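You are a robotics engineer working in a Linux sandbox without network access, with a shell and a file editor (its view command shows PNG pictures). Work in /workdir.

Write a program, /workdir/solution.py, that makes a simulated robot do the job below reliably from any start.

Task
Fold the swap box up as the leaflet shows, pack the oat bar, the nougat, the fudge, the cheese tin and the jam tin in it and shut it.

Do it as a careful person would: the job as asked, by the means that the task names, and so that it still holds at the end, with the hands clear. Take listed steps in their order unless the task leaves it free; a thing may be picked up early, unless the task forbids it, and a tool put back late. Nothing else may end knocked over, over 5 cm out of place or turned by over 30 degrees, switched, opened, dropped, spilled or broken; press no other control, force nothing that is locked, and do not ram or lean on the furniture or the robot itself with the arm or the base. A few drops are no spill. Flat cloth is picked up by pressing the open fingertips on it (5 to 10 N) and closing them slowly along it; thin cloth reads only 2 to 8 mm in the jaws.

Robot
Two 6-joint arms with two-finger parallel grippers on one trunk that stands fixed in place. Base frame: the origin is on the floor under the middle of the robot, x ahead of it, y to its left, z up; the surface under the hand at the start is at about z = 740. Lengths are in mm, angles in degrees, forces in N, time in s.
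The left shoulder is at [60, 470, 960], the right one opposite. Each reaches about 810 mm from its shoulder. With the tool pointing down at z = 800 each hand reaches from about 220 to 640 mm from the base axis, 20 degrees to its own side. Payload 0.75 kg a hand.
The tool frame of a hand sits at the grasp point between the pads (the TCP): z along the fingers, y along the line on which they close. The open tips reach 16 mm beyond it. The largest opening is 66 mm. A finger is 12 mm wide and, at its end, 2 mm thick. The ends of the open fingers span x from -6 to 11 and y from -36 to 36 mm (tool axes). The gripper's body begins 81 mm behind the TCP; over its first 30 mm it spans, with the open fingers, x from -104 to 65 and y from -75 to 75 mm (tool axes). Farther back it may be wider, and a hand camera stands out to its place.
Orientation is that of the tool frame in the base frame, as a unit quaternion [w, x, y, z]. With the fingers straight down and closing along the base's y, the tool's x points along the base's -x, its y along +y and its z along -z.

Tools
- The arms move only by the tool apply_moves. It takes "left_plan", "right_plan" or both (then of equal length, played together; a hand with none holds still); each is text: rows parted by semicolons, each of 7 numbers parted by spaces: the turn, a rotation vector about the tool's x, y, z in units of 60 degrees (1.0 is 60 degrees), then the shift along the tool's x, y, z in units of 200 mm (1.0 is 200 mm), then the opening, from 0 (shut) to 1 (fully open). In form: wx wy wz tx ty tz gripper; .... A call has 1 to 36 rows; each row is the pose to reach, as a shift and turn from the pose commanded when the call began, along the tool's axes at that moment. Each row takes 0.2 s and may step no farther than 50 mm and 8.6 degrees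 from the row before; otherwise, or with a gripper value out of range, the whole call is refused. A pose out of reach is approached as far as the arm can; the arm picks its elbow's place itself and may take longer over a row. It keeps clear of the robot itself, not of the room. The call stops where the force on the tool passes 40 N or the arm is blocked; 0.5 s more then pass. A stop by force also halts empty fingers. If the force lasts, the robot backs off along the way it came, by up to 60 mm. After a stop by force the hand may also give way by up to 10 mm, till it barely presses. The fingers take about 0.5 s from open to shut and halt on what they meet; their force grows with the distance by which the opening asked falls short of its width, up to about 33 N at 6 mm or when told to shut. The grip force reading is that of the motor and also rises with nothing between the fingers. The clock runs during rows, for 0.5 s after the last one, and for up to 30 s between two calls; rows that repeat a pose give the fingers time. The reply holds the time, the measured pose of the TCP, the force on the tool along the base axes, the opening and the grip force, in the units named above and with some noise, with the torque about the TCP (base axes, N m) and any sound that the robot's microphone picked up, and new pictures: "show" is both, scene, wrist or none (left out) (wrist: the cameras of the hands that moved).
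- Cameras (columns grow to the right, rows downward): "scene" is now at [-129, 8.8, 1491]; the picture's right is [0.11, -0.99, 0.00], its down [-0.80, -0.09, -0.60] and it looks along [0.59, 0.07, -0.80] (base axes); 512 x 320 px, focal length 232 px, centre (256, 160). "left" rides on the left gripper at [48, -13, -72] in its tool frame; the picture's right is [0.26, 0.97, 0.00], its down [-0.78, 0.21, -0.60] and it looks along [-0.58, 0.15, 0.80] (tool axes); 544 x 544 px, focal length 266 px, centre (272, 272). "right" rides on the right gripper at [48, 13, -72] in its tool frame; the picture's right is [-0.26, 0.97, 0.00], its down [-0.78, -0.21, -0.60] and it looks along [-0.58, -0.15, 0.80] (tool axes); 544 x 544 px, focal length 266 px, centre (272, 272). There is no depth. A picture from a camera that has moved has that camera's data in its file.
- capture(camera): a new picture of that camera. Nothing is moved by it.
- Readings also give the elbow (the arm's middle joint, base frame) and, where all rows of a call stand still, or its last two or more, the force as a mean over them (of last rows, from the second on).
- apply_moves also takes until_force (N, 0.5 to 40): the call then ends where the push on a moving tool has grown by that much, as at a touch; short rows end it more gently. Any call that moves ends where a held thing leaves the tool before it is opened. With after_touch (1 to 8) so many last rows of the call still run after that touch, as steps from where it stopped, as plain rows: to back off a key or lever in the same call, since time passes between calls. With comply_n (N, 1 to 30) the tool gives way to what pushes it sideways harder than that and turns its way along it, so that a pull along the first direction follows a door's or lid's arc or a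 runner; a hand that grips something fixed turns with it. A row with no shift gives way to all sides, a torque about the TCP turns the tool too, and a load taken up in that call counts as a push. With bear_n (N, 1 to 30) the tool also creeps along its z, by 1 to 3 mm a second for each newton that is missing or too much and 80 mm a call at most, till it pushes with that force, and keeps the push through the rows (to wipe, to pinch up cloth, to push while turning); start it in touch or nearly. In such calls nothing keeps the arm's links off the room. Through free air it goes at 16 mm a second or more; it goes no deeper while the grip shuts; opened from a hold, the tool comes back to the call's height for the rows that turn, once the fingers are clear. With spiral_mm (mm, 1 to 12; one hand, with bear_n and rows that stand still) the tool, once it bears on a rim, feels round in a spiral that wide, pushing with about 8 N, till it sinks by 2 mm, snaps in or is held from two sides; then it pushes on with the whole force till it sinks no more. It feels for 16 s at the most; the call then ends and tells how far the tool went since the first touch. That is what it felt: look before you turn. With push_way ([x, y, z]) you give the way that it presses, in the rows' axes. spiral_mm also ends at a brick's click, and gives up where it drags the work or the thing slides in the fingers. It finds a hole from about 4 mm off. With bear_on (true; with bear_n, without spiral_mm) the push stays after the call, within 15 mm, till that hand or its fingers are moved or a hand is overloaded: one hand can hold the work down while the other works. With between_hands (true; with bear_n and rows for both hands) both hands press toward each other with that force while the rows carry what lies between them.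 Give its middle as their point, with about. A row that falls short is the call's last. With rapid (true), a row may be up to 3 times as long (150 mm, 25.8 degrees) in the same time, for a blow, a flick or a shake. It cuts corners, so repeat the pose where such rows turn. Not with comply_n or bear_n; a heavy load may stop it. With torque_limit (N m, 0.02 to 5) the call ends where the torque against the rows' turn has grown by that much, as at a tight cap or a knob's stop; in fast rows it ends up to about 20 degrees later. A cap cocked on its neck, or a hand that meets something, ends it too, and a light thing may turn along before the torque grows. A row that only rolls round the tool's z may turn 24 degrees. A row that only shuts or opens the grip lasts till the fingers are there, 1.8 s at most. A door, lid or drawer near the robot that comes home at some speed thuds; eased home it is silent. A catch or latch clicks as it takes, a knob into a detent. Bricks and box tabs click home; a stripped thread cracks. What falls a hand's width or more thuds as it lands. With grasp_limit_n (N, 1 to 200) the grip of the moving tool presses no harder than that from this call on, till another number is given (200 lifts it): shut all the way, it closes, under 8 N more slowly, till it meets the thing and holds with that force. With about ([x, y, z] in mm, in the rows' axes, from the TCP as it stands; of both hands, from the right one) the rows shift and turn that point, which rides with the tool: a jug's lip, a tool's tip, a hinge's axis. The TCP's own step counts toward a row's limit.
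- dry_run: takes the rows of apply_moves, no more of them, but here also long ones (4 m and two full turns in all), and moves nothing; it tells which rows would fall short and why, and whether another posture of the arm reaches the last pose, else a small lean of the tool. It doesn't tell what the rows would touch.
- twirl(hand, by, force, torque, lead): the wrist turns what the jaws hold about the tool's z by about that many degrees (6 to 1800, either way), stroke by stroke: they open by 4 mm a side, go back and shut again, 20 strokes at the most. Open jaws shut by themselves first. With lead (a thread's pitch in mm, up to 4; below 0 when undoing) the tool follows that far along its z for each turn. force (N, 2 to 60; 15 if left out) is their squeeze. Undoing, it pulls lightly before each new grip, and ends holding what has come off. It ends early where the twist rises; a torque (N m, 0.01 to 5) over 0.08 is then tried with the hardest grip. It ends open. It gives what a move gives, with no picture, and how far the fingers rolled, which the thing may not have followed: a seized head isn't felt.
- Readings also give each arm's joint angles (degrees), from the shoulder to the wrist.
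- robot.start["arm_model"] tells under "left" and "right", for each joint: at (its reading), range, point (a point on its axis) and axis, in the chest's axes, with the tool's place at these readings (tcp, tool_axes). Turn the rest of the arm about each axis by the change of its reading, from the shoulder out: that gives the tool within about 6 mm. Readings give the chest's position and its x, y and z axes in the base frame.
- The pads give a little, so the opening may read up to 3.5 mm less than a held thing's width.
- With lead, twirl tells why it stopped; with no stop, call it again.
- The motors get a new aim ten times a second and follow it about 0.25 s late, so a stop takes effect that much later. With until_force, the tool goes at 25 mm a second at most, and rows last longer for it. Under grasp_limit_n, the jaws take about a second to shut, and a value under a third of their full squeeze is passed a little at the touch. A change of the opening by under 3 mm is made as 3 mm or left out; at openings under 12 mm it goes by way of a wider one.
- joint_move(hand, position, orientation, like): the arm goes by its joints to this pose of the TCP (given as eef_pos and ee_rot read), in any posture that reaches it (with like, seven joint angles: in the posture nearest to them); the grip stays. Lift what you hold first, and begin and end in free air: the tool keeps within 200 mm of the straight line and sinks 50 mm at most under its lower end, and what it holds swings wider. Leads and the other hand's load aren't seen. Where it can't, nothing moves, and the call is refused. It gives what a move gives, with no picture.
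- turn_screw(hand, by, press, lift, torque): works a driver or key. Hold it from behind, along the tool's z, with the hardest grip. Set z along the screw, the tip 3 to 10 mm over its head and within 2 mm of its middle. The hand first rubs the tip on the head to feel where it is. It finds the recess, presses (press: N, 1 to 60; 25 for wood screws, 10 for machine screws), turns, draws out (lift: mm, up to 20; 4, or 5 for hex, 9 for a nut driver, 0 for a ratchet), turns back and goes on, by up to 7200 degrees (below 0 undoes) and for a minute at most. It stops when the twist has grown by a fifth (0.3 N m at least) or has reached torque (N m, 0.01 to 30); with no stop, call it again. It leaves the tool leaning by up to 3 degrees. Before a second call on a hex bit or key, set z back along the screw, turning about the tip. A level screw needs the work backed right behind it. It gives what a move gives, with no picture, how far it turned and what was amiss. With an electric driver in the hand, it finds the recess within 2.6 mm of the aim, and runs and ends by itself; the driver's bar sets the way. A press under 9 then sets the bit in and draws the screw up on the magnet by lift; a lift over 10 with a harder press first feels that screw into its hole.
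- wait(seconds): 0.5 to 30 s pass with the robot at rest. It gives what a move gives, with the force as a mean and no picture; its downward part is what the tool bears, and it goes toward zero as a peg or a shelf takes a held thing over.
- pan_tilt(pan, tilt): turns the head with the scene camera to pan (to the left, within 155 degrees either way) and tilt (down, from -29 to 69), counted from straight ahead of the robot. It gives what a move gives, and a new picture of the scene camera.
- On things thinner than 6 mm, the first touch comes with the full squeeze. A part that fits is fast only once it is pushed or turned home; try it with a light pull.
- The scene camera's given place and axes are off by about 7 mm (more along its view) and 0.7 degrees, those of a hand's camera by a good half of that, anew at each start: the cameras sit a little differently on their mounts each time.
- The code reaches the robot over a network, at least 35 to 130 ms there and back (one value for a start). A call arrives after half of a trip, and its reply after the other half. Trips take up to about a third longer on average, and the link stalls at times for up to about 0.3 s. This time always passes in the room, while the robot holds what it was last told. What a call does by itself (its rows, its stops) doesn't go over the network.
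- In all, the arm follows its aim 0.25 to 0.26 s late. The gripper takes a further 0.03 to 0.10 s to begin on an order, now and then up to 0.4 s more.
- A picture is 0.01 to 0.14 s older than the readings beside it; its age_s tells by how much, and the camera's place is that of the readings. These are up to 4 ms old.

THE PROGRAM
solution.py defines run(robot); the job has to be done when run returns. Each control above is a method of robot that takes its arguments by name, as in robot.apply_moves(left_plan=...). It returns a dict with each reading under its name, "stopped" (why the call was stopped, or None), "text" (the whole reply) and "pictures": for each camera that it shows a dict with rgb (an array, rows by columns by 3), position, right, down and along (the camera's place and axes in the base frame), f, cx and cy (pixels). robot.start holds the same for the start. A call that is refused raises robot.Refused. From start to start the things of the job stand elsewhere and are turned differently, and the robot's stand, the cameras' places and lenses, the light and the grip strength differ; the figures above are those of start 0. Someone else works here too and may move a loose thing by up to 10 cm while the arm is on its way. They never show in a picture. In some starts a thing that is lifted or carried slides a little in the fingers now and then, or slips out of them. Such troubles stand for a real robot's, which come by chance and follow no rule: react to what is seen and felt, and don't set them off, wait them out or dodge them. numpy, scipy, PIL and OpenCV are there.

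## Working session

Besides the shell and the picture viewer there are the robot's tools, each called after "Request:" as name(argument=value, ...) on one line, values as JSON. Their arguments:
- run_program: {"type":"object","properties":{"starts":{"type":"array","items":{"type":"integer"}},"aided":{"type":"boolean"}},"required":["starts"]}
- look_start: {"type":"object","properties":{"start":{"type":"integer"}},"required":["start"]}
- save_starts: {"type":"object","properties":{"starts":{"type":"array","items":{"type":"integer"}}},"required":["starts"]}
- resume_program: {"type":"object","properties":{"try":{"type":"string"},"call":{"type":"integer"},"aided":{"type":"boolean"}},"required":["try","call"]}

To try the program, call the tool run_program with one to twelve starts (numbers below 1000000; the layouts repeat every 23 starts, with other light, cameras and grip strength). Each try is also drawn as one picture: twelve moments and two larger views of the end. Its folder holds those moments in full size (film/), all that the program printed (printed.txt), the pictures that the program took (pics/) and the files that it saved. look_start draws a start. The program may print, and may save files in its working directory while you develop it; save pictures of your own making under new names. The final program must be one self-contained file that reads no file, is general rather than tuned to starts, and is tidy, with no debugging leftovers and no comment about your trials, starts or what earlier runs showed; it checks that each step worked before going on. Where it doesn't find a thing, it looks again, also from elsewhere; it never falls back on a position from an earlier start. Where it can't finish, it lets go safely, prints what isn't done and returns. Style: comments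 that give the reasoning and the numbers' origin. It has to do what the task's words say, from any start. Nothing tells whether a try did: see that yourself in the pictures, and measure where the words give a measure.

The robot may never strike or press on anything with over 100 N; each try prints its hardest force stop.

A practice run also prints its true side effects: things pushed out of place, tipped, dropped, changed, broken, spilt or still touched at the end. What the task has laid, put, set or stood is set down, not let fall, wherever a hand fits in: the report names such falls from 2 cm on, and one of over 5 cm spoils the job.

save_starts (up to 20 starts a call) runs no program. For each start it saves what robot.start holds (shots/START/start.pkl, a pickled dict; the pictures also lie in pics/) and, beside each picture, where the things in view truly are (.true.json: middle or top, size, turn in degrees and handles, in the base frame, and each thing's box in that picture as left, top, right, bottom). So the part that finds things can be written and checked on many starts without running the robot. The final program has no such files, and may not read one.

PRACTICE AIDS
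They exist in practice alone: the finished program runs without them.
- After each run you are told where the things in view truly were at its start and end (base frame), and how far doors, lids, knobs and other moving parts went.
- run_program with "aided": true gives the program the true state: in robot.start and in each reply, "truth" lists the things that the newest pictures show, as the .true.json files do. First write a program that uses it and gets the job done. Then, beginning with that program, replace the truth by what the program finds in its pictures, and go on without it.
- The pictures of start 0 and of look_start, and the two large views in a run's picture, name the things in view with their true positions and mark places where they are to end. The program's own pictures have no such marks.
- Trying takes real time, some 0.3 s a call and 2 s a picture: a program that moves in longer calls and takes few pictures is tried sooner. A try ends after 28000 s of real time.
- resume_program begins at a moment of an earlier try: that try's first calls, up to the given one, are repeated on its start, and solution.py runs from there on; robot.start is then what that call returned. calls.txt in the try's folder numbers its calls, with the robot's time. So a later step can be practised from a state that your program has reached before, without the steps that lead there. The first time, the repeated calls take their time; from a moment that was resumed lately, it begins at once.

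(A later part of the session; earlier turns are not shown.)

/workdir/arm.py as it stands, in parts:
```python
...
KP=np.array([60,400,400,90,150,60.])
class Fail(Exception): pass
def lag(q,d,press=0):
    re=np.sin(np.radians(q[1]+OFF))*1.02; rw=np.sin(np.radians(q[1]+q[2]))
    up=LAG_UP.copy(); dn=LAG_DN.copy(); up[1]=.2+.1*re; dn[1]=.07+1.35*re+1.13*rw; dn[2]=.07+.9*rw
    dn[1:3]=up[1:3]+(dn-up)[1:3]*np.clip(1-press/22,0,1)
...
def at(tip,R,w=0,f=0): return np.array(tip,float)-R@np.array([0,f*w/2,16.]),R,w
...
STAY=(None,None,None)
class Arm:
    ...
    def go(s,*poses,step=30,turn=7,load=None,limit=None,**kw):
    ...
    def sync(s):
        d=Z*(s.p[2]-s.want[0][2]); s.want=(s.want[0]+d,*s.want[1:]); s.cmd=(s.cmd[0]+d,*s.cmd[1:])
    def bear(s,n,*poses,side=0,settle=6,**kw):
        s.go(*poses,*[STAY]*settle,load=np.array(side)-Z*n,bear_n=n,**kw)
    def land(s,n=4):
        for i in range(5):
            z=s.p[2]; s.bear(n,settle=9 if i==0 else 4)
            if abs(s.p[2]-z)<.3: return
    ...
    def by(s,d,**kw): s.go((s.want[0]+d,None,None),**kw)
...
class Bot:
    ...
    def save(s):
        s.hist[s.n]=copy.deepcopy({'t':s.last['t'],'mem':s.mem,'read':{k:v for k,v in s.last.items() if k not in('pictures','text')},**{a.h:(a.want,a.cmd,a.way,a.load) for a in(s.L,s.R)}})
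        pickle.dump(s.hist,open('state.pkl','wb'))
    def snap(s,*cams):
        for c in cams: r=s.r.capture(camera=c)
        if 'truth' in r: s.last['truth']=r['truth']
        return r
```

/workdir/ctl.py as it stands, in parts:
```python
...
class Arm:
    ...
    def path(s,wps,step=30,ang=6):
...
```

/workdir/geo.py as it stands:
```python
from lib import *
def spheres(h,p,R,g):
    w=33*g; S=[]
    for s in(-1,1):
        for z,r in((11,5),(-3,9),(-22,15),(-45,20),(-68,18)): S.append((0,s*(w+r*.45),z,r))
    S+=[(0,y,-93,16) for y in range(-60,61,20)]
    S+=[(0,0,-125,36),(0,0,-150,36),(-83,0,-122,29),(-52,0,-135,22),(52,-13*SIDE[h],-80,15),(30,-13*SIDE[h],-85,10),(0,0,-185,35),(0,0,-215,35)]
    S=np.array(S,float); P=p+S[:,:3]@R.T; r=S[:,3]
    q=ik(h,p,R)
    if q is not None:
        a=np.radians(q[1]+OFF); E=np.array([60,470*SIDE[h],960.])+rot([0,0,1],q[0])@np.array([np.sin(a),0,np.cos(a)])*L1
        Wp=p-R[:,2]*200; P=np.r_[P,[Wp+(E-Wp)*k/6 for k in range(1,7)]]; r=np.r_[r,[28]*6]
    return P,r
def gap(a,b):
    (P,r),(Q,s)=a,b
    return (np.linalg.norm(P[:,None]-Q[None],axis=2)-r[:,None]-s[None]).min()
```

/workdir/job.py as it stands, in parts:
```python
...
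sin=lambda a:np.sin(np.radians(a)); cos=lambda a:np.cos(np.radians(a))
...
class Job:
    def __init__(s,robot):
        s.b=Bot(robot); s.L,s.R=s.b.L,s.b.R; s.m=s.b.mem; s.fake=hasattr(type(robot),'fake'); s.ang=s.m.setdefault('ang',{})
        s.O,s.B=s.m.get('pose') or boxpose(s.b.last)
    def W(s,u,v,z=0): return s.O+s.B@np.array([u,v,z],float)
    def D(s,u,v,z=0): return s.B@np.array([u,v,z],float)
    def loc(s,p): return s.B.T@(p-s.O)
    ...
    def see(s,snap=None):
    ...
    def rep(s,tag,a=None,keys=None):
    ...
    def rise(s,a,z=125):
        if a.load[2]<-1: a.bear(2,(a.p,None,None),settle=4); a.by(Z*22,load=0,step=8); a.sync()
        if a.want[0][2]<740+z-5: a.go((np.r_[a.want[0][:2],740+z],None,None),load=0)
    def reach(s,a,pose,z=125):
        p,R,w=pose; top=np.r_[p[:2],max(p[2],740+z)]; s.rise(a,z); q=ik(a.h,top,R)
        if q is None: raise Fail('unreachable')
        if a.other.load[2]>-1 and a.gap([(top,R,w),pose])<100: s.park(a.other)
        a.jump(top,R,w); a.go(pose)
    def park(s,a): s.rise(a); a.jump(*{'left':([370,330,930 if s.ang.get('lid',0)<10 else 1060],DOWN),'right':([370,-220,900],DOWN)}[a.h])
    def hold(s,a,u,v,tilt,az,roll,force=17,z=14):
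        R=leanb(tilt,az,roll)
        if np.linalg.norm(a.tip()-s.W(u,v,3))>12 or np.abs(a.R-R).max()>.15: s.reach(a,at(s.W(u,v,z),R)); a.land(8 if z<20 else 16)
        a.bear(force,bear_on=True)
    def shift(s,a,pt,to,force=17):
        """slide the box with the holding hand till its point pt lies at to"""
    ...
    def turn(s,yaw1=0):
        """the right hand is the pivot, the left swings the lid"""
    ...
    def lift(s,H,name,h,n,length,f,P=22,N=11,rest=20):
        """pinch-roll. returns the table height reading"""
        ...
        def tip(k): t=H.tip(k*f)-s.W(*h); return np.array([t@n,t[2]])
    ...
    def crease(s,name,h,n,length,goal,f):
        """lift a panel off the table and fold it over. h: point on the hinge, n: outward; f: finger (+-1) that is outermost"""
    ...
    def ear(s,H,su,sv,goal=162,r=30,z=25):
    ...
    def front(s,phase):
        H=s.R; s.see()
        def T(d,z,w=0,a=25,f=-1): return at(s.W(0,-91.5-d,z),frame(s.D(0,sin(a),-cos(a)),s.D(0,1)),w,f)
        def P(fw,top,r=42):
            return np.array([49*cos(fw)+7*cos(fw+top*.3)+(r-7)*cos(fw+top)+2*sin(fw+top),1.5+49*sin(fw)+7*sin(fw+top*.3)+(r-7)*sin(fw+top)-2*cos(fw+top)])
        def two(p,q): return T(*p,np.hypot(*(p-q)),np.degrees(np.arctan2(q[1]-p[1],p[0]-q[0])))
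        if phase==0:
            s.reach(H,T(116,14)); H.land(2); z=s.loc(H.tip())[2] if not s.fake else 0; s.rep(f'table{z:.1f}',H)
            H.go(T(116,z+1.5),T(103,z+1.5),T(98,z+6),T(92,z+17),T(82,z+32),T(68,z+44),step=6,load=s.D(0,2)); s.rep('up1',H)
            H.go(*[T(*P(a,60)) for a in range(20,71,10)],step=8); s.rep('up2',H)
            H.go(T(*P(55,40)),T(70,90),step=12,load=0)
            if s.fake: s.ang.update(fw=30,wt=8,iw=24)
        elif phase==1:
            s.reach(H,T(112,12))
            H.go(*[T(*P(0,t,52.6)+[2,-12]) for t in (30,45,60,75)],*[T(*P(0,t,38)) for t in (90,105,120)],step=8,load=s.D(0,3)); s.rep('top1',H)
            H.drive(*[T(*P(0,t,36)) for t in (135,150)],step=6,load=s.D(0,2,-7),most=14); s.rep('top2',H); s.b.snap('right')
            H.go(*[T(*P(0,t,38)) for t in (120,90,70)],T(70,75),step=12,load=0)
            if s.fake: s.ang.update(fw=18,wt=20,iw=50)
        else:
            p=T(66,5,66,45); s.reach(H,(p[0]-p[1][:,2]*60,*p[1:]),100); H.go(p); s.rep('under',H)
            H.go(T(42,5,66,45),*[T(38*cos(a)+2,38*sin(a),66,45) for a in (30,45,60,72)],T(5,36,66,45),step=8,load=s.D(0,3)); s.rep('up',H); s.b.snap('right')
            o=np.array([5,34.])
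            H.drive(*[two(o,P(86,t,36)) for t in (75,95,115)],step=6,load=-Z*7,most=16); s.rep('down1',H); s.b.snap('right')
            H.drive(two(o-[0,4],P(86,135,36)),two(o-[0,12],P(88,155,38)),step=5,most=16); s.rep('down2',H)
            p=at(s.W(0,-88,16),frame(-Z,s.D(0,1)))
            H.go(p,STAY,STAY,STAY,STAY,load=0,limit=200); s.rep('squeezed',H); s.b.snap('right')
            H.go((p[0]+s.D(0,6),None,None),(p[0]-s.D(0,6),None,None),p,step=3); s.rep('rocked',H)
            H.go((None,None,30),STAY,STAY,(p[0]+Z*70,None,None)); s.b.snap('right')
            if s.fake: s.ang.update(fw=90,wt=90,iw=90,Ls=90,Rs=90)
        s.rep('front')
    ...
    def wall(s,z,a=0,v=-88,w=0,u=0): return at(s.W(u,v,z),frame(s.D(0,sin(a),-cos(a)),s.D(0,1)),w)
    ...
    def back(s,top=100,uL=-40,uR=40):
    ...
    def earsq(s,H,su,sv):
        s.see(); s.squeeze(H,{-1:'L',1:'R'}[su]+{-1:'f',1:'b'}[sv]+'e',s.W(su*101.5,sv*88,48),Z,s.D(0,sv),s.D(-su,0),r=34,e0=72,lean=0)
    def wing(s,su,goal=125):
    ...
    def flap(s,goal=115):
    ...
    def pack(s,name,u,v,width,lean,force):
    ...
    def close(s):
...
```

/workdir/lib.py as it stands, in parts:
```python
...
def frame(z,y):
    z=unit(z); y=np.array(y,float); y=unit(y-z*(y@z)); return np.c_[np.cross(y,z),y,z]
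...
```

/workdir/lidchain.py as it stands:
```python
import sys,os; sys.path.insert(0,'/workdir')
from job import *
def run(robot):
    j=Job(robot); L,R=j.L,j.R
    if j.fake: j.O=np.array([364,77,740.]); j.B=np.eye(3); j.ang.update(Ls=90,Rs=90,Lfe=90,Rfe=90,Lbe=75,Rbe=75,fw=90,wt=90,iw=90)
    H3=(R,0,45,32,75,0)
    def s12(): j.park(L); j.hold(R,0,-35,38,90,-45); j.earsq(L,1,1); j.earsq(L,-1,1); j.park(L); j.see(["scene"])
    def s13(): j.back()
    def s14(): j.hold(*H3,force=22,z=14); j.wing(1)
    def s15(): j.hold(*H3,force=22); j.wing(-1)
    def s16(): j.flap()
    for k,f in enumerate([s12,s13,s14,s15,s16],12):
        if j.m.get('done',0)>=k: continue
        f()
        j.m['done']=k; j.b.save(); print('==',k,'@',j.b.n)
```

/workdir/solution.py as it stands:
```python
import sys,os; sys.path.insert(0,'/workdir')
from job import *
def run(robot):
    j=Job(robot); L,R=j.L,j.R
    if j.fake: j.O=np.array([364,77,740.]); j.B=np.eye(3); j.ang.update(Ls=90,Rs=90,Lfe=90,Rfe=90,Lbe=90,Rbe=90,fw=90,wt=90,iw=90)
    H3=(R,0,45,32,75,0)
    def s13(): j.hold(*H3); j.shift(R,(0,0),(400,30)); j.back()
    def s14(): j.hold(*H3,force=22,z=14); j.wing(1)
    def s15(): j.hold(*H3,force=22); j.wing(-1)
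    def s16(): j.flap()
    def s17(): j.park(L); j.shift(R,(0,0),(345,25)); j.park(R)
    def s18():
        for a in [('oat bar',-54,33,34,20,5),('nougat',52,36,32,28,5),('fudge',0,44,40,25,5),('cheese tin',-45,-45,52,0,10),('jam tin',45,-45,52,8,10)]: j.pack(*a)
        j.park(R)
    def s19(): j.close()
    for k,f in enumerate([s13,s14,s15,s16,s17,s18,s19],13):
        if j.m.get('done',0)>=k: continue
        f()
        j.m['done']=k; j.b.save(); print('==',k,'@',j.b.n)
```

View /workdir/runs/066_start0/film.png

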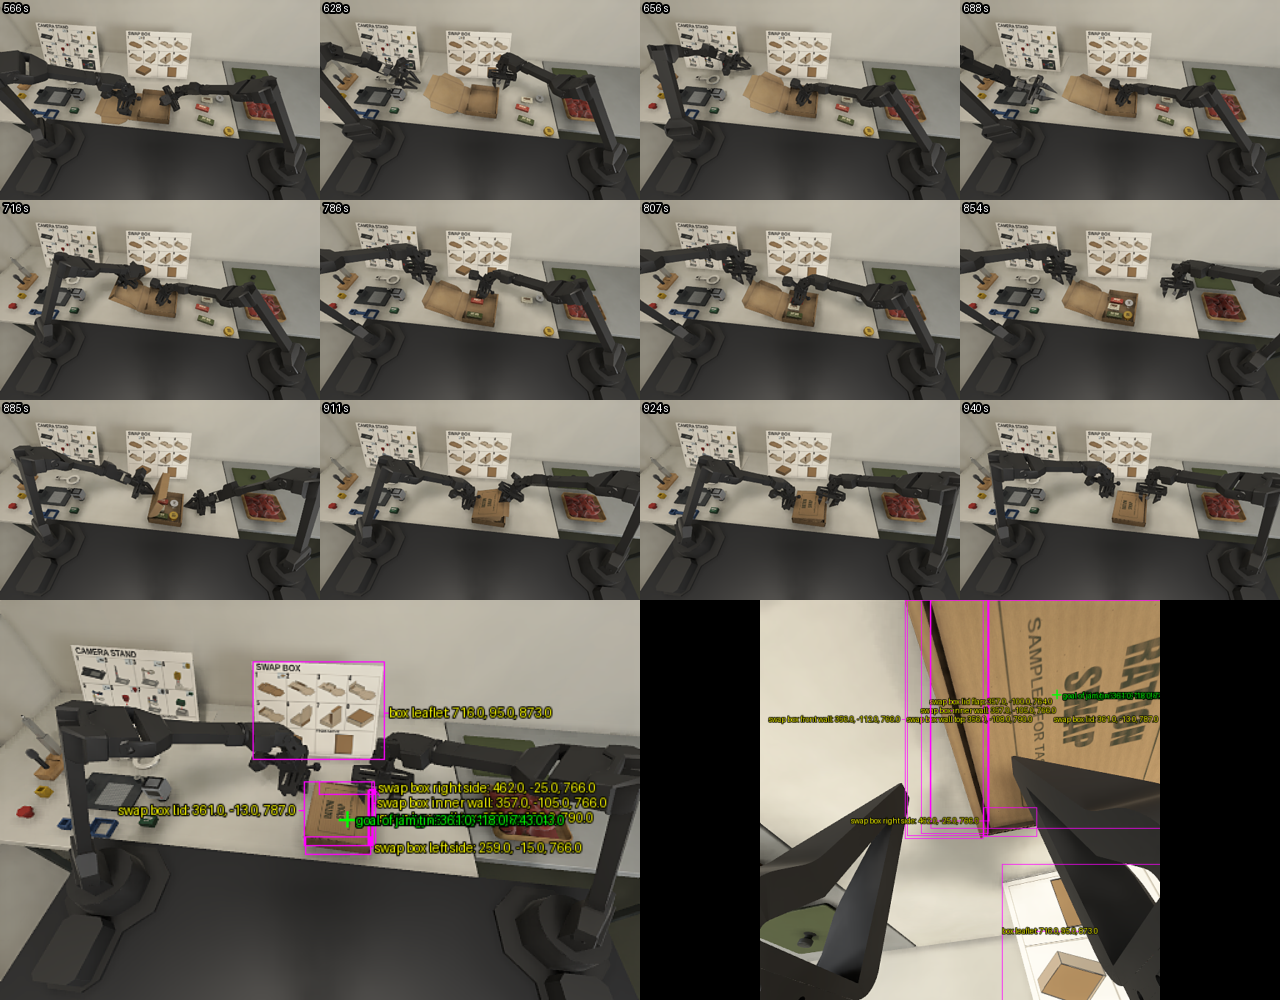

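```bash
cd /workdir; head -32 runs/066_start0/printed.txt | cut -c1-150
cp solution.py lidchain.py; cp job.py old/job66.py; cp arm.py old/arm66.py
```

```text
#325 shifted e[3 2 0] F[ 7  7 18] w0 box 406,36,0 Lbe=94
#330 shifted e[1 2 0] F[ 5  6 17] w0 box 402,33,0 
#341 untipped e[ 4 -5  0] F[ -9 -11   8] w8 box 409,30,-2 iw=86 bw=15 lid=12
#342 raised e[-1  4  5] F[-7 10 -3] w66 box 409,30,-2 bw=88
#347 back  box 409,30,-2 bw=27 lid=-1
== 13 @ 347
#356 twist e[2 0 0] F[11  0 -7] w2 box 411,32,-2 lid=-3 Rw=125 flap=-26
#357 let go e[0 2 0] F[ 0  0 -5] w30 box 411,33,-2 bw=30 Rw=64 flap=-10
#360 in e[1 1 4] F[11  1 -7] w66 box 411,33,-2 
#361 caught e[ 0 -1  1] F[ 9  0 -6] w54 box 411,33,-2 bw=34 lid=-1
#365 pushed e[3 5 2] F[9 3 0] w28 box 409,35,-0 Rw=116 flap=-7
#366 squeezed e[4 8 0] F[12  2 -6] w5 box 409,36,0 bw=36 lid=-7 Rw=172
#367 Rw  box 409,36,0 bw=29 lid=-2 Rw=94
== 14 @ 367
#372 twist e[-4 -2  4] F[-5  0  0] w2 box 410,37,0 bw=31 Lw=118 flap=-21
#373 let go e[0 0 0] F[ 0 -2 -5] w30 box 410,37,0 Lw=60 flap=-10
#376 in e[-3 -3  1] F[-4  0  4] w66 box 410,37,0 
#377 caught e[-2 -2  2] F[ 0  0 -6] w54 box 410,37,0 bw=36 lid=-0
#381 pushed e[-5 -1  1] F[-8  4  2] w29 box 412,36,-1 bw=33 Lw=105 flap=-7
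#382 squeezed e[-7 -1  0] F[-7  2  2] w3 box 413,36,-2 bw=37 lid=-5 Lw=172
#383 Lw  box 413,36,-2 bw=30 lid=-2 Lw=92
== 15 @ 383
#387 flapmax e[8 3 4] F[-6  9  4] w2 box 413,36,-2 bw=26 lid=1 flap=113
#388 flap  box 413,36,-2 flap=57
== 16 @ 388
#394 shifted e[1 6 0] F[-3 -5 21] w0 box 349,36,-4 bw=24 lid=-2
#400 shifted e[3 4 0] F[ 0  1 19] w0 box 348,31,-5 
== 17 @ 404
#408 gripoat bar e[ 1 -2 -1] F[-3 -3  3] w34 box 350,34,-5 
#410 over e[ 1 -4 -1] F[ -4 -11   2] w34 box 350,34,-5 
#412 down e[ 1 -4  0] F[-4 -9  7] w34 box 351,35,-5 
oat bar [-51.7  28.2  12. ] -95.0
```

```bash
cd /workdir; python3 - <<'E'
s=open('job.py').read()
a=s.index("            p=at(s.W(0,-88,16),frame(-Z,s.D(0,1)))"); b=s.index("            if s.fake: s.ang.update(fw=90")
s=s[:a]+"""            H.go(s.wall(14,0,-82,26),s.wall(5,0,-82,26),step=6,load=0); H.land(); H.bear(3); z=s.loc(H.tip())[2]+1
            H.go(s.wall(z,-6,-84),STAY,STAY,STAY,load=0,limit=200); s.rep('squeezed',H)
            for a in (6,-10,6,-10,10,-12,0):
                H.go(s.wall(z,a,-87),turn=4)
                if 'click' in s.b.last['text']: s.m['clicks']=s.m.get('clicks',0)+s.b.last['text'].count('click')
                if s.m.get('clicks',0)>=2: H.go(s.wall(z,0,-87)); break
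            H.go((None,None,30),STAY,STAY,s.wall(75,0,-87,30)); s.b.snap('right')
"""+s[b:]
s=s.replace("print(","log(")
open('job.py','w').write(s)
s=open('arm.py').read()
s=s.replace("print(","log(").replace("class Fail(Exception): pass","class Fail(Exception): pass\ndef log(*a):\n    if __import__('os').getcwd()=='/tmp/fk': return print(*a)\n    with open('log.txt','a') as f: print(*a,file=f)")
open('arm.py','w').write(s)
E
cat > solution.py <<'E'
import sys,os; sys.path.insert(0,'/workdir')
from job import *
def run(robot):
    j=Job(robot); L,R=j.L,j.R
    H1=(R,0,-64,38,90,-45); H2=(L,5,15,30,-92,-50); H3=(R,0,45,32,75,0)
    def s1(): j.park(L); j.hold(*H1); j.shift(R,(0,0),(406,145)); j.turn()
    def s2(): j.see(['scene']); j.hold(*H1); j.shift(R,(-101.5,62),(308,208)); j.crease('Ls',(-101.5,62),(-1,0),49,163,1); j.rise(L)
    def s3(): j.hold(*H1); j.shift(R,(101.5,62),(508,208)); j.crease('Rs',(101.5,62),(1,0),49,163,1); j.rise(L)
    def s4(): j.hold(*H1); j.ear(L,1,1); j.earsq(L,1,1)
    def s5(): j.hold(*H1); j.ear(L,-1,1); j.earsq(L,-1,1)
    def s6(): j.park(L); j.hold(R,58,-137,37,88,167); j.ear(L,-1,-1)
    def s7(): j.park(L); j.hold(R,-63,-137,30,96,114); j.shift(R,(101.5,-88),(440,76)); j.ear(L,1,-1)
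    def s8(): j.park(L); j.park(R); j.lift(L,'iw',(0,-147.4),(0,-1),45.6,-1,rest=8)
    def s9(): j.hold(*H2); j.front(0); j.rise(R); j.shift(L,(0,0),(355,110))
    def s10(): j.hold(L,15,-108,47,-92,-11,z=26); j.front(1); j.rise(R)
    def s11(): j.hold(*H2); j.shift(L,(0,0),(355,80)); j.front(2); j.rise(R)
    def s12(): j.park(L); j.hold(*H3); j.shift(R,(0,0),(400,j.y0))
    def s13(): j.back()
    def s14(): j.hold(*H3,force=22,z=14); j.wing(1)
    def s15(): j.hold(*H3,force=22); j.wing(-1)
    def s16(): j.flap()
    def s17(): j.park(L); j.shift(R,(0,0),(345,j.y0)); j.park(R)
    def s18():
        for a in [('oat bar',-54,35,34,20,5),('nougat',52,36,32,28,5),('fudge',0,44,40,25,5),('cheese tin',-45,-44,52,0,10),('jam tin',45,-45,52,8,10)]: j.pack(*a)
        j.park(R)
    def s19(): j.close()
    j.y0=j.m.setdefault('y0',max(25,max(t['centre'][1]+t['size'][0]/2 for t in j.b.last['truth'] if t['name'] in('oat bar','nougat','fudge'))+135))
    for k,f in enumerate([s1,s2,s3,s4,s5,s6,s7,s8,s9,s10,s11,s12,s13,s14,s15,s16,s17,s18,s19],1):
        if j.m.get('done',0)>=k: continue
        for attempt in range(2):
            try: f(); break
            except Fail as e:
                print('FAIL',k,e,'@',j.b.n); log('FAIL',k,e)
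                if attempt or k>=10 or str(e)!='stopped': return print({k:round(v) for k,v in j.ang.items() if abs(v)>2})
                for a in (L,R):
                    if a.p[2]<850 and (a is L)==(k<9): a.go((None,None,max(a.w,30))); a.by(Z*25,step=8); j.rise(a)
        j.m['done']=k; j.b.save(); log('==',k,'@',j.b.n)
    print({k:round(v) for k,v in j.ang.items() if abs(v)>2})
E
python3 fake.py 0 | grep -v == | cut -c1-100 | head -40
```

```text
  WARN call 237 {'table left': np.float64(18.0)}
  WARN call 238 {'table left': np.float64(21.0)}
  WARN call 239 {'table left': np.float64(21.0)}
  WARN call 240 {'table left': np.float64(21.0)}
  WARN call 241 {'table left': np.float64(21.0)}
  WARN call 242 {'table left': np.float64(21.0), 'hands': np.float64(23.0)}
  WARN call 243 {'table left': np.float64(21.0), 'hands': np.float64(17.0)}
  WARN call 244 {'table left': np.float64(21.0), 'hands': np.float64(16.0)}
  WARN call 245 {'table left': np.float64(21.0), 'hands': np.float64(22.0)}
  WARN call 246 {'table left': np.float64(21.0)}
  WARN call 247 {'table left': np.float64(16.0)}
  WARN call 277 {'hands': np.float64(24.0)}
  WARN call 325 {'parts left': np.float64(50.0)}
  WARN call 400 {'deck right': np.float64(7.0)}
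  WARN call 401 {'deck right': np.float64(7.0)}
  WARN call 427 {'parts left': np.float64(44.0)}
calls 455 t 811.1000000000353
```

Request:
run_program(starts=[1,2,3,4], aided=true)

```text
start 1: the program ran to its end; ended at 260 s after 127 calls; force stops 0; side effects: swap box is still touched; picture: runs/067_start1/film.png
truly, at the start (base frame, mm): swap box middle [375.0, 21.0, 741.0], turned -6.0 degrees; oat bar middle [285.0, -239.0, 749.0], turned -89.0 degrees; swap box inside top [375.0, 23.0, 743.0], turned -6.0 degrees; nougat middle [383.0, -270.0, 749.0], turned -87.0 degrees; fudge middle [439.0, -239.0, 748.0], turned -87.0 degrees; cheese tin middle [260.0, -341.0, 749.0], turned -115.0 degrees; jam tin middle [499.0, -335.0, 749.0], turned -45.0 degrees; swap box front wall middle [363.0, -95.0, 741.0], turned to -0.0 degrees (shut 90.0, open 0.0); swap box left side middle [250.0, 34.0, 741.0], turned to 0.0 degrees (shut 90.0, open 0.0); swap box wall top middle [360.0, -122.0, 741.0], turned to -0.0 degrees (shut 90.0, open 0.0); swap box left front ear middle [238.0, -83.0, 741.0], turned to -0.0 degrees (shut 90.0, open 0.0); swap box back wall middle [387.0, 137.0, 741.0], turned to -0.0 degrees (shut 90.0, open 0.0); swap box inner wall middle [357.0, -150.0, 741.0], turned to 0.0 degrees (shut 90.0, open 0.0); swap box right side middle [501.0, 8.0, 741.0], turned to 0.0 degrees (shut 90.0, open 0.0); swap box right front ear middle [488.0, -109.0, 741.0], turned to -0.0 degrees (shut 90.0, open 0.0); swap box left back ear middle [262.0, 149.0, 741.0], turned to 0.0 degrees (shut 90.0, open 0.0)
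truly, at the end (base frame, mm): swap box middle [390.0, 164.0, 741.0], turned -2.0 degrees; oat bar middle [285.0, -239.0, 749.0], turned -89.0 degrees; swap box inside top [390.0, 166.0, 743.0], turned -2.0 degrees; nougat middle [383.0, -270.0, 749.0], turned -87.0 degrees; fudge middle [439.0, -239.0, 748.0], turned -87.0 degrees; cheese tin middle [260.0, -341.0, 749.0], turned -115.0 degrees; swap box front wall middle [386.0, 48.0, 742.0], turned to 0.4 degrees (shut 90.0, open 0.0); swap box wall top middle [385.0, 20.0, 742.0], turned to -0.1 degrees (shut 90.0, open 0.0); swap box right back ear middle [520.0, 275.0, 742.0], turned to 0.8 degrees (shut 90.0, open 0.0); swap box right side middle [516.0, 159.0, 742.0], turned to 0.3 degrees (shut 90.0, open 0.0); swap box inner wall middle [383.0, -7.0, 742.0], turned to -0.0 degrees (shut 90.0, open 0.0); swap box left side middle [288.0, 168.0, 766.0], turned to 88.7 degrees (shut 90.0, open 0.0); swap box left front ear middle [266.0, 57.0, 766.0], turned to -36.7 degrees (shut 90.0, open 0.0); swap box right front ear middle [511.0, 42.0, 742.0], turned to 0.4 degrees (shut 90.0, open 0.0); swap box back wall middle [394.0, 280.0, 742.0], turned to 0.1 degrees (shut 90.0, open 0.0); swap box right lid wing middle [515.0, 390.0, 742.0], turned to 0.2 degrees (shut 90.0, open 0.0)
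truly, parts that move: swap box front wall turns from 90 (shut) to 0 (open) degrees: -0 at the start, -0 to 0.5 on the way, 0.4 at the end; swap box left side turns from 90 (shut) to 0 (open) degrees: 0 at the start, 0 to 159.8 on the way, 88.7 at the end; swap box wall top turns from 90 (shut) to 0 (open) degrees: -0 at the start, -0.1 to -0 on the way, -0.1 at the end; swap box left front ear turns from 90 (shut) to 0 (open) degrees: -0 at the start, -74.6 to -0 on the way, -36.7 at the end; swap box back wall turns from 90 (shut) to 0 (open) degrees: -0 at the start, -0 to 0.2 on the way, 0.1 at the end; swap box inner wall turns from 90 (shut) to 0 (open) degrees: 0 at the start, 0 to 0 on the way, -0 at the end; swap box right side turns from 90 (shut) to 0 (open) degrees: 0 at the start, -0.1 to 0.9 on the way, 0.3 at the end; swap box right front ear turns from 90 (shut) to 0 (open) degrees: -0 at the start, -0 to 0.4 on the way, 0.4 at the end
FAIL 3 lift @ 126
{'Ls': 89, 'Lfe': -37, 'Lbe': -37}

start 2: the program ran to its end; ended at 413 s after 209 calls; force stops 2, the hardest at 44 N; side effects: swap box is still touched; picture: runs/067_start2/film.png
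truly, at the start (base frame, mm): swap box middle [411.0, 85.0, 741.0], turned -2.0 degrees; oat bar middle [289.0, -210.0, 749.0], turned -102.0 degrees; swap box inside top [411.0, 87.0, 743.0], turned -2.0 degrees; nougat middle [416.0, -238.0, 749.0], turned -116.0 degrees; fudge middle [505.0, -202.0, 748.0], turned -102.0 degrees; cheese tin middle [319.0, -335.0, 749.0], turned -100.0 degrees; jam tin middle [585.0, -281.0, 749.0], turned -76.0 degrees; swap box left side middle [285.0, 90.0, 741.0], turned to 0.0 degrees (shut 90.0, open 0.0); swap box front wall middle [407.0, -31.0, 741.0], turned to -0.0 degrees (shut 90.0, open 0.0); swap box left front ear middle [281.0, -28.0, 741.0], turned to -0.0 degrees (shut 90.0, open 0.0); swap box wall top middle [406.0, -59.0, 741.0], turned to -0.0 degrees (shut 90.0, open 0.0); swap box inner wall middle [405.0, -86.0, 741.0], turned to 0.0 degrees (shut 90.0, open 0.0); swap box left back ear middle [289.0, 205.0, 741.0], turned to 0.0 degrees (shut 90.0, open 0.0); swap box back wall middle [415.0, 201.0, 741.0], turned to -0.0 degrees (shut 90.0, open 0.0); swap box right side middle [537.0, 81.0, 741.0], turned to 0.0 degrees (shut 90.0, open 0.0); swap box right front ear middle [533.0, -37.0, 741.0], turned to -0.0 degrees (shut 90.0, open 0.0)
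truly, at the end (base frame, mm): swap box middle [412.0, 181.0, 741.0], turned -19.0 degrees; oat bar middle [289.0, -210.0, 749.0], turned -102.0 degrees; swap box inside top [412.0, 182.0, 743.0], turned -19.0 degrees; nougat middle [416.0, -238.0, 749.0], turned -116.0 degrees; cheese tin middle [319.0, -335.0, 749.0], turned -100.0 degrees; jam tin middle [585.0, -281.0, 749.0], turned -76.0 degrees; swap box front wall middle [374.0, 71.0, 742.0], turned to 0.2 degrees (shut 90.0, open 0.0); swap box wall top middle [365.0, 44.0, 742.0], turned to -0.0 degrees (shut 90.0, open 0.0); swap box right back ear middle [568.0, 249.0, 742.0], turned to 0.3 degrees (shut 90.0, open 0.0); swap box right side middle [531.0, 140.0, 742.0], turned to 1.6 degrees (shut 90.0, open 0.0); swap box inner wall middle [356.0, 19.0, 742.0], turned to -0.0 degrees (shut 90.0, open 0.0); swap box left front ear middle [261.0, 115.0, 765.0], turned to -37.8 degrees (shut 90.0, open 0.0); swap box left side middle [314.0, 214.0, 766.0], turned to 85.5 degrees (shut 90.0, open 0.0); swap box right front ear middle [492.0, 29.0, 742.0], turned to 0.1 degrees (shut 90.0, open 0.0); swap box back wall middle [450.0, 291.0, 742.0], turned to 0.1 degrees (shut 90.0, open 0.0); swap box right lid wing middle [597.0, 361.0, 742.0], turned to 0.3 degrees (shut 90.0, open 0.0)
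truly, parts that move: swap box left side turns from 90 (shut) to 0 (open) degrees: 0 at the start, 0 to 160.4 on the way, 85.5 at the end; swap box front wall turns from 90 (shut) to 0 (open) degrees: -0 at the start, -0 to 0.5 on the way, 0.2 at the end; swap box left front ear turns from 90 (shut) to 0 (open) degrees: -0 at the start, -75.7 to -0 on the way, -37.8 at the end; swap box wall top turns from 90 (shut) to 0 (open) degrees: -0 at the start, -0 to -0 on the way, -0 at the end; swap box inner wall turns from 90 (shut) to 0 (open) degrees: 0 at the start, 0 to 0 on the way, -0 at the end; swap box left back ear turns from 90 (shut) to 0 (open) degrees: 0 at the start, -75.7 to 0.7 on the way, -38.1 at the end; swap box back wall turns from 90 (shut) to 0 (open) degrees: -0 at the start, -0 to 0.3 on the way, 0.1 at the end; swap box right side turns from 90 (shut) to 0 (open) degrees: 0 at the start, 0 to 9.8 on the way, 1.6 at the end
FAIL 2 stopped @ 26
FAIL 3 lift @ 207
{'Ls': 86, 'Lfe': -38, 'Lbe': -38}

start 3: the program ran to its end; ended at 143 s after 87 calls; force stops 2, the hardest at 46 N; side effects: swap box is still touched; swap box left side is still touched; picture: runs/067_start3/film.png
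truly, at the start (base frame, mm): swap box middle [367.0, 98.0, 741.0], turned 4.0 degrees; oat bar middle [361.0, -179.0, 749.0], turned -107.0 degrees; swap box inside top [367.0, 100.0, 743.0], turned 4.0 degrees; nougat middle [462.0, -176.0, 749.0], turned -98.0 degrees; fudge middle [536.0, -118.0, 748.0], turned -63.0 degrees; cheese tin middle [328.0, -335.0, 749.0], turned -85.0 degrees; jam tin middle [451.0, -337.0, 749.0], turned -95.0 degrees; swap box front wall middle [375.0, -18.0, 741.0], turned to -0.0 degrees (shut 90.0, open 0.0); swap box wall top middle [377.0, -46.0, 741.0], turned to -0.0 degrees (shut 90.0, open 0.0); swap box left side middle [241.0, 89.0, 741.0], turned to 0.0 degrees (shut 90.0, open 0.0); swap box inner wall middle [379.0, -73.0, 741.0], turned to 0.0 degrees (shut 90.0, open 0.0); swap box left front ear middle [250.0, -28.0, 741.0], turned to -0.0 degrees (shut 90.0, open 0.0); swap box right side middle [493.0, 107.0, 741.0], turned to 0.0 degrees (shut 90.0, open 0.0); swap box right front ear middle [501.0, -10.0, 741.0], turned to -0.0 degrees (shut 90.0, open 0.0); swap box back wall middle [359.0, 214.0, 741.0], turned to -0.0 degrees (shut 90.0, open 0.0); swap box left back ear middle [233.0, 205.0, 741.0], turned to 0.0 degrees (shut 90.0, open 0.0)
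truly, at the end (base frame, mm): swap box middle [415.0, 153.0, 741.0], turned -1.0 degrees; oat bar middle [361.0, -179.0, 749.0], turned -107.0 degrees; swap box inside top [416.0, 154.0, 743.0], turned -1.0 degrees; nougat middle [462.0, -176.0, 749.0], turned -98.0 degrees; fudge middle [536.0, -118.0, 748.0], turned -63.0 degrees; cheese tin middle [328.0, -335.0, 749.0], turned -85.0 degrees; jam tin middle [451.0, -337.0, 749.0], turned -95.0 degrees; swap box front wall middle [413.0, 36.0, 742.0], turned to 0.3 degrees (shut 90.0, open 0.0); swap box left back ear middle [292.0, 271.0, 742.0], turned to 0.2 degrees (shut 90.0, open 0.0); swap box left side middle [289.0, 155.0, 742.0], turned to 0.1 degrees (shut 90.0, open 0.0); swap box wall top middle [413.0, 8.0, 742.0], turned to -0.0 degrees (shut 90.0, open 0.0); swap box inner wall middle [412.0, -19.0, 742.0], turned to -0.0 degrees (shut 90.0, open 0.0); swap box left front ear middle [287.0, 38.0, 742.0], turned to 0.1 degrees (shut 90.0, open 0.0); swap box right front ear middle [539.0, 33.0, 742.0], turned to 0.2 degrees (shut 90.0, open 0.0); swap box back wall middle [418.0, 269.0, 742.0], turned to 0.1 degrees (shut 90.0, open 0.0); swap box right side middle [542.0, 150.0, 742.0], turned to 0.3 degrees (shut 90.0, open 0.0)
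truly, parts that move: swap box front wall turns from 90 (shut) to 0 (open) degrees: -0 at the start, -0 to 0.3 on the way, 0.3 at the end; swap box wall top turns from 90 (shut) to 0 (open) degrees: -0 at the start, -0 to -0 on the way, -0 at the end; swap box left side turns from 90 (shut) to 0 (open) degrees: 0 at the start, 0 to 0.5 on the way, 0.1 at the end; swap box inner wall turns from 90 (shut) to 0 (open) degrees: 0 at the start, 0 to 0 on the way, -0 at the end; swap box left front ear turns from 90 (shut) to 0 (open) degrees: -0 at the start, -0 to 0.1 on the way, 0.1 at the end; swap box right side turns from 90 (shut) to 0 (open) degrees: 0 at the start, 0 to 0.3 on the way, 0.3 at the end; swap box right front ear turns from 90 (shut) to 0 (open) degrees: -0 at the start, -0 to 0.2 on the way, 0.2 at the end; swap box back wall turns from 90 (shut) to 0 (open) degrees: -0 at the start, -0.1 to 0.1 on the way, 0.1 at the end
FAIL 2 stopped @ 53
FAIL 2 stopped @ 85
{}

start 4: the program ran to its end; ended at 251 s after 126 calls; force stops 2, the hardest at 45 N; side effects: swap box is still touched; picture: runs/067_start4/film.png
truly, at the start (base frame, mm): swap box middle [432.0, 105.0, 741.0], turned 14.0 degrees; oat bar middle [253.0, -235.0, 749.0], turned -55.0 degrees; swap box inside top [432.0, 107.0, 743.0], turned 14.0 degrees; nougat middle [372.0, -191.0, 749.0], turned -74.0 degrees; fudge middle [449.0, -206.0, 748.0], turned -70.0 degrees; cheese tin middle [276.0, -332.0, 749.0], turned -109.0 degrees; jam tin middle [510.0, -330.0, 749.0], turned -74.0 degrees; swap box left side middle [310.0, 75.0, 741.0], turned to 0.0 degrees (shut 90.0, open 0.0); swap box left front ear middle [339.0, -39.0, 741.0], turned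 to -0.0 degrees (shut 90.0, open 0.0); swap box front wall middle [461.0, -7.0, 741.0], turned to -0.0 degrees (shut 90.0, open 0.0); swap box wall top middle [467.0, -34.0, 741.0], turned to -0.0 degrees (shut 90.0, open 0.0); swap box left back ear middle [282.0, 187.0, 741.0], turned to 0.0 degrees (shut 90.0, open 0.0); swap box inner wall middle [474.0, -61.0, 741.0], turned to 0.0 degrees (shut 90.0, open 0.0); swap box back wall middle [404.0, 218.0, 741.0], turned to -0.0 degrees (shut 90.0, open 0.0); swap box right side middle [554.0, 136.0, 741.0], turned to 0.0 degrees (shut 90.0, open 0.0); swap box right front ear middle [583.0, 22.0, 741.0], turned to -0.0 degrees (shut 90.0, open 0.0)
truly, at the end (base frame, mm): swap box middle [413.0, 148.0, 741.0], turned 0.0 degrees; oat bar middle [253.0, -235.0, 749.0], turned -55.0 degrees; swap box inside top [413.0, 150.0, 743.0], turned 0.0 degrees; nougat middle [372.0, -191.0, 749.0], turned -74.0 degrees; fudge middle [449.0, -206.0, 748.0], turned -70.0 degrees; cheese tin middle [276.0, -332.0, 749.0], turned -109.0 degrees; swap box front wall middle [413.0, 32.0, 742.0], turned to 0.1 degrees (shut 90.0, open 0.0); swap box left side middle [287.0, 148.0, 742.0], turned to 0.1 degrees (shut 90.0, open 0.0); swap box left back ear middle [287.0, 264.0, 742.0], turned to 0.3 degrees (shut 90.0, open 0.0); swap box wall top middle [413.0, 4.0, 742.0], turned to -0.0 degrees (shut 90.0, open 0.0); swap box inner wall middle [413.0, -23.0, 742.0], turned to -0.0 degrees (shut 90.0, open 0.0); swap box left front ear middle [287.0, 30.0, 742.0], turned to 0.0 degrees (shut 90.0, open 0.0); swap box back wall middle [413.0, 265.0, 741.0], turned to 0.0 degrees (shut 90.0, open 0.0); swap box right front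 ear middle [539.0, 31.0, 742.0], turned to 0.0 degrees (shut 90.0, open 0.0); swap box right side middle [539.0, 149.0, 742.0], turned to 0.2 degrees (shut 90.0, open 0.0); swap box left lid wing middle [296.0, 379.0, 742.0], turned to 0.3 degrees (shut 90.0, open 0.0)
truly, parts that move: swap box left side turns from 90 (shut) to 0 (open) degrees: 0 at the start, 0 to 0.3 on the way, 0.1 at the end; swap box left front ear turns from 90 (shut) to 0 (open) degrees: -0 at the start, -0 to 0.1 on the way, 0 at the end; swap box front wall turns from 90 (shut) to 0 (open) degrees: -0 at the start, -0 to 0.1 on the way, 0.1 at the end; swap box wall top turns from 90 (shut) to 0 (open) degrees: -0 at the start, -0 to -0 on the way, -0 at the end; swap box left back ear turns from 90 (shut) to 0 (open) degrees: 0 at the start, 0 to 0.3 on the way, 0.3 at the end; swap box inner wall turns from 90 (shut) to 0 (open) degrees: 0 at the start, 0 to 0 on the way, -0 at the end; swap box back wall turns from 90 (shut) to 0 (open) degrees: -0 at the start, -0 to 0.1 on the way, 0 at the end; swap box right side turns from 90 (shut) to 0 (open) degrees: 0 at the start, 0 to 0.3 on the way, 0.2 at the end
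FAIL 2 stopped @ 80
FAIL 2 stopped @ 124
{}
```

```bash
cd /workdir; cp solution.py full.py; for i in 1 2 3 4; do echo "--$i"; grep -E "zA|roll|FAIL|stopped" runs/067_start$i/log.txt | sed 's/ box .*//; s/  */ /g' | cut -c1-150; done
```

```text
--1
zA2.9 zB0.6
#28 roll h1.1 A[-11.7 2.2] B[54.1 1.2] > A-11 B51 > A[-5.9 3. ] B[51.2 1. ] > A1 w47 > A[-0.7 8.1] e[-2 -6 0] F[-8 4 35] w46
zA3.4 zB0.6
#62 roll h1.1 A[-7.7 4.1] B[57.6 2.5] > A-7 B49 > A[-7.4 4. ] B[48.3 1.6] > A-7 w41 > A[-7. 3.1] e[-7 -3 0] F[-7 3 29] w41
#73 roll h1.1 A[-15.7 4.2] B[49.6 2.9] > A-16 B48 > A[-15.6 3.9] B[48. 1.2] > A-15 w41 > A[-15. 3.] e[-11 0 0] F[-8 4 32] w41
#85 roll h1.1 A[-21. 4.1] B[43.7 2.9] > A-21 B40 > A[-15. 4.3] B[40.1 2.6] > A-13 w39 > A[-13.4 2.9] e[-6 3 0] F[ 2 0 25] w39
#98 roll h1.1 A[-23.5 4.2] B[41.3 2.8] > A-23 B40 > A[-15.1 4.7] B[40.1 2.7] > A-12 w39 > A[-12.1 3.1] e[-5 3 0] F[ 4 -1 24] w39
#111 roll h1.1 A[-25.5 4.2] B[39.2 2.8] > A-25 B38 > A[-19.9 4.5] B[37.5 2.5] > A-17 w40 > A[-16.5 3.1] e[-6 3 0] F[ 6 -3 25] w40
#123 roll h1.1 A[-26.6 4. ] B[37.7 2.6] > A-27 B35 > A[-22. 4.4] B[35.4 2.6] > A-19 w38 > A[-19.3 3.1] e[-7 3 0] F[ 5 -1 25] w38
FAIL 3 lift
--2
zA3.2 zB1.5
 ! 26 stopped in row 4 (left hand): the force on the tool passed its limit at 44 N (the readings are from after the stop); the commanded pose is now t
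FAIL 2 stopped
zA3.6 zB1.3
#59 roll h1.1 A[-10.7 3. ] B[54.8 1.8] > A-11 B55 > A[-1.5 3.4] B[54.6 1.6] > A3 w44 > A[2.8 8.2] e[ 2 -3 0] F[-2 2 32] w36
#71 roll h1.1 A[-5.7 3.2] B[60.3 2.2] > A-5 B47 > A[-5.2 3.2] B[47.2 1.4] > A-3 w51 > A[-4.2 8.1] e[ 4 -2 0] F[ 0 3 32] w36
#82 roll h1.1 A[-1.9 3.2] B[64.1 2. ] > A-2 B63 > A[8.1 3.3] B[62.3 1.6] > A11 w40 > A[11.2 3.7] e[3 0 0] F[-2 9 32] w40
 ! 83 stopped in row 3 (left hand): the force on the tool passed its limit at 41 N (the readings are from after the stop); the commanded pose is now t
#93 roll h1.1 A[-12.5 3. ] B[53.5 1.8] > A-12 B52 > A[-3.7 3.2] B[49.2 1.6] > A-3 w52 > A[-0.7 8.6] e[-1 -5 0] F[-13 6 37] w47
zA4.0 zB1.4
#148 roll h1.1 A[-6.1 4.8] B[59.9 3.4] > A-6 B53 > A[-5.7 4.4] B[49.3 1.3] > A-6 w46 > A[3.1 6.5] e[2 2 0] F[-6 3 24] w36
#158 roll h1.1 A[-5.9 4.5] B[59.4 3.3] > A-5 B54 > A[-5.4 4.6] B[49.5 1.9] > A-4 w41 > A[-4.3 3.3] e[-5 1 0] F[-7 1 30] w41
#168 roll h1.1 A[-6.9 4.7] B[58.8 3.5] > A-6 B51 > A[-6.5 4.5] B[49.4 2.1] > A-6 w42 > A[-6.2 3.8] e[-7 1 0] F[-9 1 28] w42
#180 roll h1.1 A[-6.4 4.8] B[59. 3.8] > A-6 B50 > A[-6.1 4.4] B[49.5 1.8] > A-6 w55 > A[3.1 6.5] e[2 2 0] F[-6 2 21] w36
#193 roll h1.1 A[-6.1 4.4] B[59.9 3.2] > A-6 B52 > A[-6. 4.5] B[49.3 1.7] > A-6 w55 > A[2.6 6.6] e[2 1 0] F[-5 2 20] w37
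#204 roll h1.1 A[-5.4 4.6] B[60.1 3.4] > A-4 B53 > A[-4.6 4.5] B[49.4 1.9] > A-5 w54 > A[4.7 6.3] e[3 0 0] F[-5 3 22] w37
FAIL 3 lift
--3
zA3.0 zB1.0
 ! 53 stopped in row 4 (left hand): the force on the tool passed its limit at 46 N (the readings are from after the stop); the commanded pose is now t
FAIL 2 stopped
zA3.0 zB0.7
 ! 85 stopped in row 4 (left hand): the force on the tool passed its limit at 44 N (the readings are from after the stop); the commanded pose is now t
FAIL 2 stopped
--4
zA2.8 zB1.1
#52 roll h1.1 A[-12.8 2.9] B[53. 2.3] > A-4 B53 > A[-3.8 2.3] e[-4 -1 0] F[-6 5 30] w56
#61 roll h1.6 A[-10.4 2.6] B[55.5 2.6] > A-6 B55 > A[-6.3 2.1] e[-2 -3 0] F[-5 5 28] w62
#70 roll h2.1 A[-11.3 2.1] B[54.6 2.5] > A-10 B55 > A[-9.9 1.8] e[-1 -4 0] F[-6 6 28] w64
 ! 80 stopped in row 4 (left hand): the force on the tool passed its limit at 45 N (the readings are from after the stop); the commanded pose is now t
FAIL 2 stopped
zA2.9 zB0.9
#97 roll h1.1 A[-9.6 3.1] B[56.3 2.5] > A6 B56 > A[5.7 2.5] e[-6 5 0] F[-5 5 27] w50
#106 roll h1.6 A[-9.5 2.8] B[56.2 2.8] > A-4 B56 > A[-4.1 2. ] e[-3 1 -1] F[-3 3 31] w60
#114 roll h2.1 A[-8.1 2.3] B[57.8 2.5] > A-4 B58 > A[-3.6 2.2] e[-2 2 0] F[-2 3 26] w62
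 ! 124 stopped in row 3 (left hand): the force on the tool passed its limit at 45 N (the readings are from after the stop); the commanded pose is now 
FAIL 2 stopped
```

```bash
cd /workdir; cat >> job.py <<'E'
    def edge(s,H,name,h,n,length,f,N,lean,top=35,P=24,tilt=9):
        n=s.D(*n); t=np.cross(n,Z); h=s.W(*h); G=H.other
        t=t*np.sign(t@(h-[60,470*SIDE[H.h],0]))
        R=rot(np.cross(Z,n),tilt)@frame(t*sin(lean)-Z*cos(lean),n*f)
        def T(d,z): return at(h+n*d+Z*z,R,66,f)
        def tip(): p=H.tip(f)-h; return np.array([p@n,p@t,p[2]])
        s.reach(H,T(length+9,12)); H.land(3); z=tip()[2]
        G.bear(P,side=n*N*.5,settle=3,bear_on=True); O=s.O
        H.go(T(length-1,z),step=4,load=-n*N*.5-Z*3); d=tip()[0]; h=h+t*tip()[1]; a=tip()
        H.go(T(d-1,z),STAY,load=-n*N-Z*2); b=tip(); F=H.F@np.c_[n,t,Z]
        d=b[0]-length; h=h+t*b[1]
        H.go(*[T(d+length*cos(e),z+length*sin(e)) for e in np.linspace(4,top,int(top/4))],load=-n*N+Z*2); c=tip(); s.see(); e=s.ang[name]+(name=='iw')*s.ang['fw']
        log(f'{name} N{N} z{z:.1f} {a} {b} F{F.round()} {c} F{(H.F@np.c_[n,t,Z]).round()} want{np.degrees(np.arcsin((c[2]-z)/length)):.0f} got {e:.0f} moved{(s.O-O)@np.c_[n,t]} yaw{s.yaw:.0f}')
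        H.go(T(d+length+8,z+length*sin(top)+5),load=0,step=6); H.go(T(d+length+8,40)); H.sync()
        G.bear(17,(G.p,None,None),settle=2,bear_on=True)
E
cat > solution.py <<'E'
import sys,os; sys.path.insert(0,'/workdir')
from job import *
def run(robot):
    j=Job(robot); L,R=j.L,j.R
    H1=(R,0,-30,38,90,-45); H2=(L,5,-20,30,-92,-50)
    j.park(L); j.hold(R,0,-64,38,90,-45); j.shift(R,(0,0),(400,145)); j.turn(); j.park(L); j.hold(*H1)
    for N in (8,12,16):
        try: j.edge(L,'Ls',(-101.5,10),(-1,0),49,1,N,15,top=16)
        except Fail as e: log('FAIL',e); j.rise(L); j.hold(*H1)
    j.rise(L); j.shift(R,(0,0),(385,145))
    for N in (8,12,16):
        try: j.edge(L,'Rs',(101.5,10),(1,0),49,1,N,30,top=16)
        except Fail as e: log('FAIL',e); j.rise(L); j.hold(*H1)
    j.park(L); j.park(R); j.hold(*H2)
    for N in (5,8,12):
        try: j.edge(R,'iw',(0,-91.5),(0,-1),101.5,-1,N,10,top=16)
        except Fail as e: log('FAIL',e); j.rise(R); j.hold(*H2)
E
python3 fake.py 0 | cut -c1-140 | head -20
```

```text
Traceback (most recent call last):
  File "/workdir/fake.py", line 57, in <module>
    f=Fake(int(sys.argv[1]) if len(sys.argv)>1 else 0); runpy.run_path('/workdir/solution.py')['run'](f); pr('calls',f.n,'t',f.t); pickle.dump(f.log,open('/tmp/fk/log.pkl','wb'))
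                                                        ~~~~~~~~~~~~~~~~~~~~~~~~~~~~~~~~~~~~~~~~~~~~~^^^
  File "/workdir/solution.py", line 8, in run
    try: j.edge(L,'Ls',(-101.5,10),(-1,0),49,1,N,15,top=16)
         ~~~~~~^^^^^^^^^^^^^^^^^^^^^^^^^^^^^^^^^^^^^^^^^^^^
  File "/workdir/job.py", line 304, in edge
    H.go(*[T(d+length*cos(e),z+length*sin(e)) for e in np.linspace(4,top,int(top/4))],load=-n*N+Z*2); c=tip(); s.see(); e=s.ang[name]+(name=='iw')*s.ang['fw']
                                                                                                                          ~~~~~^^^^^^
KeyError: 'Ls'
```

```bash
cd /workdir; sed -i "s/s.ang=s.m.setdefault('ang',{})/s.ang=s.m.setdefault('ang',{k:0 for k in model.PANELS})/" job.py; python3 fake.py 0 | cut -c1-140 | head -20
```

```text
  WARN call 41 {'hands': np.float64(18.0)}
  WARN call 42 {'hands': np.float64(16.0)}
  WARN call 43 {'hands': np.float64(20.0)}
  WARN call 49 {'hands': np.float64(23.0)}
  WARN call 50 {'hands': np.float64(23.0)}
  WARN call 58 {'hands': np.float64(24.0)}
  WARN call 62 {'hands': np.float64(23.0)}
  WARN call 70 {'deck right': np.float64(-8.0)}
  WARN call 71 {'deck right': np.float64(-1.0)}
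  WARN call 73 {'deck right': np.float64(-3.0)}
  WARN call 74 {'deck right': np.float64(7.0)}
  WARN call 75 {'deck right': np.float64(7.0)}
  WARN call 76 {'deck right': np.float64(7.0)}
  WARN call 77 {'deck right': np.float64(7.0)}
  WARN call 78 {'deck right': np.float64(7.0)}
calls 155 t 219.09999999999758
```

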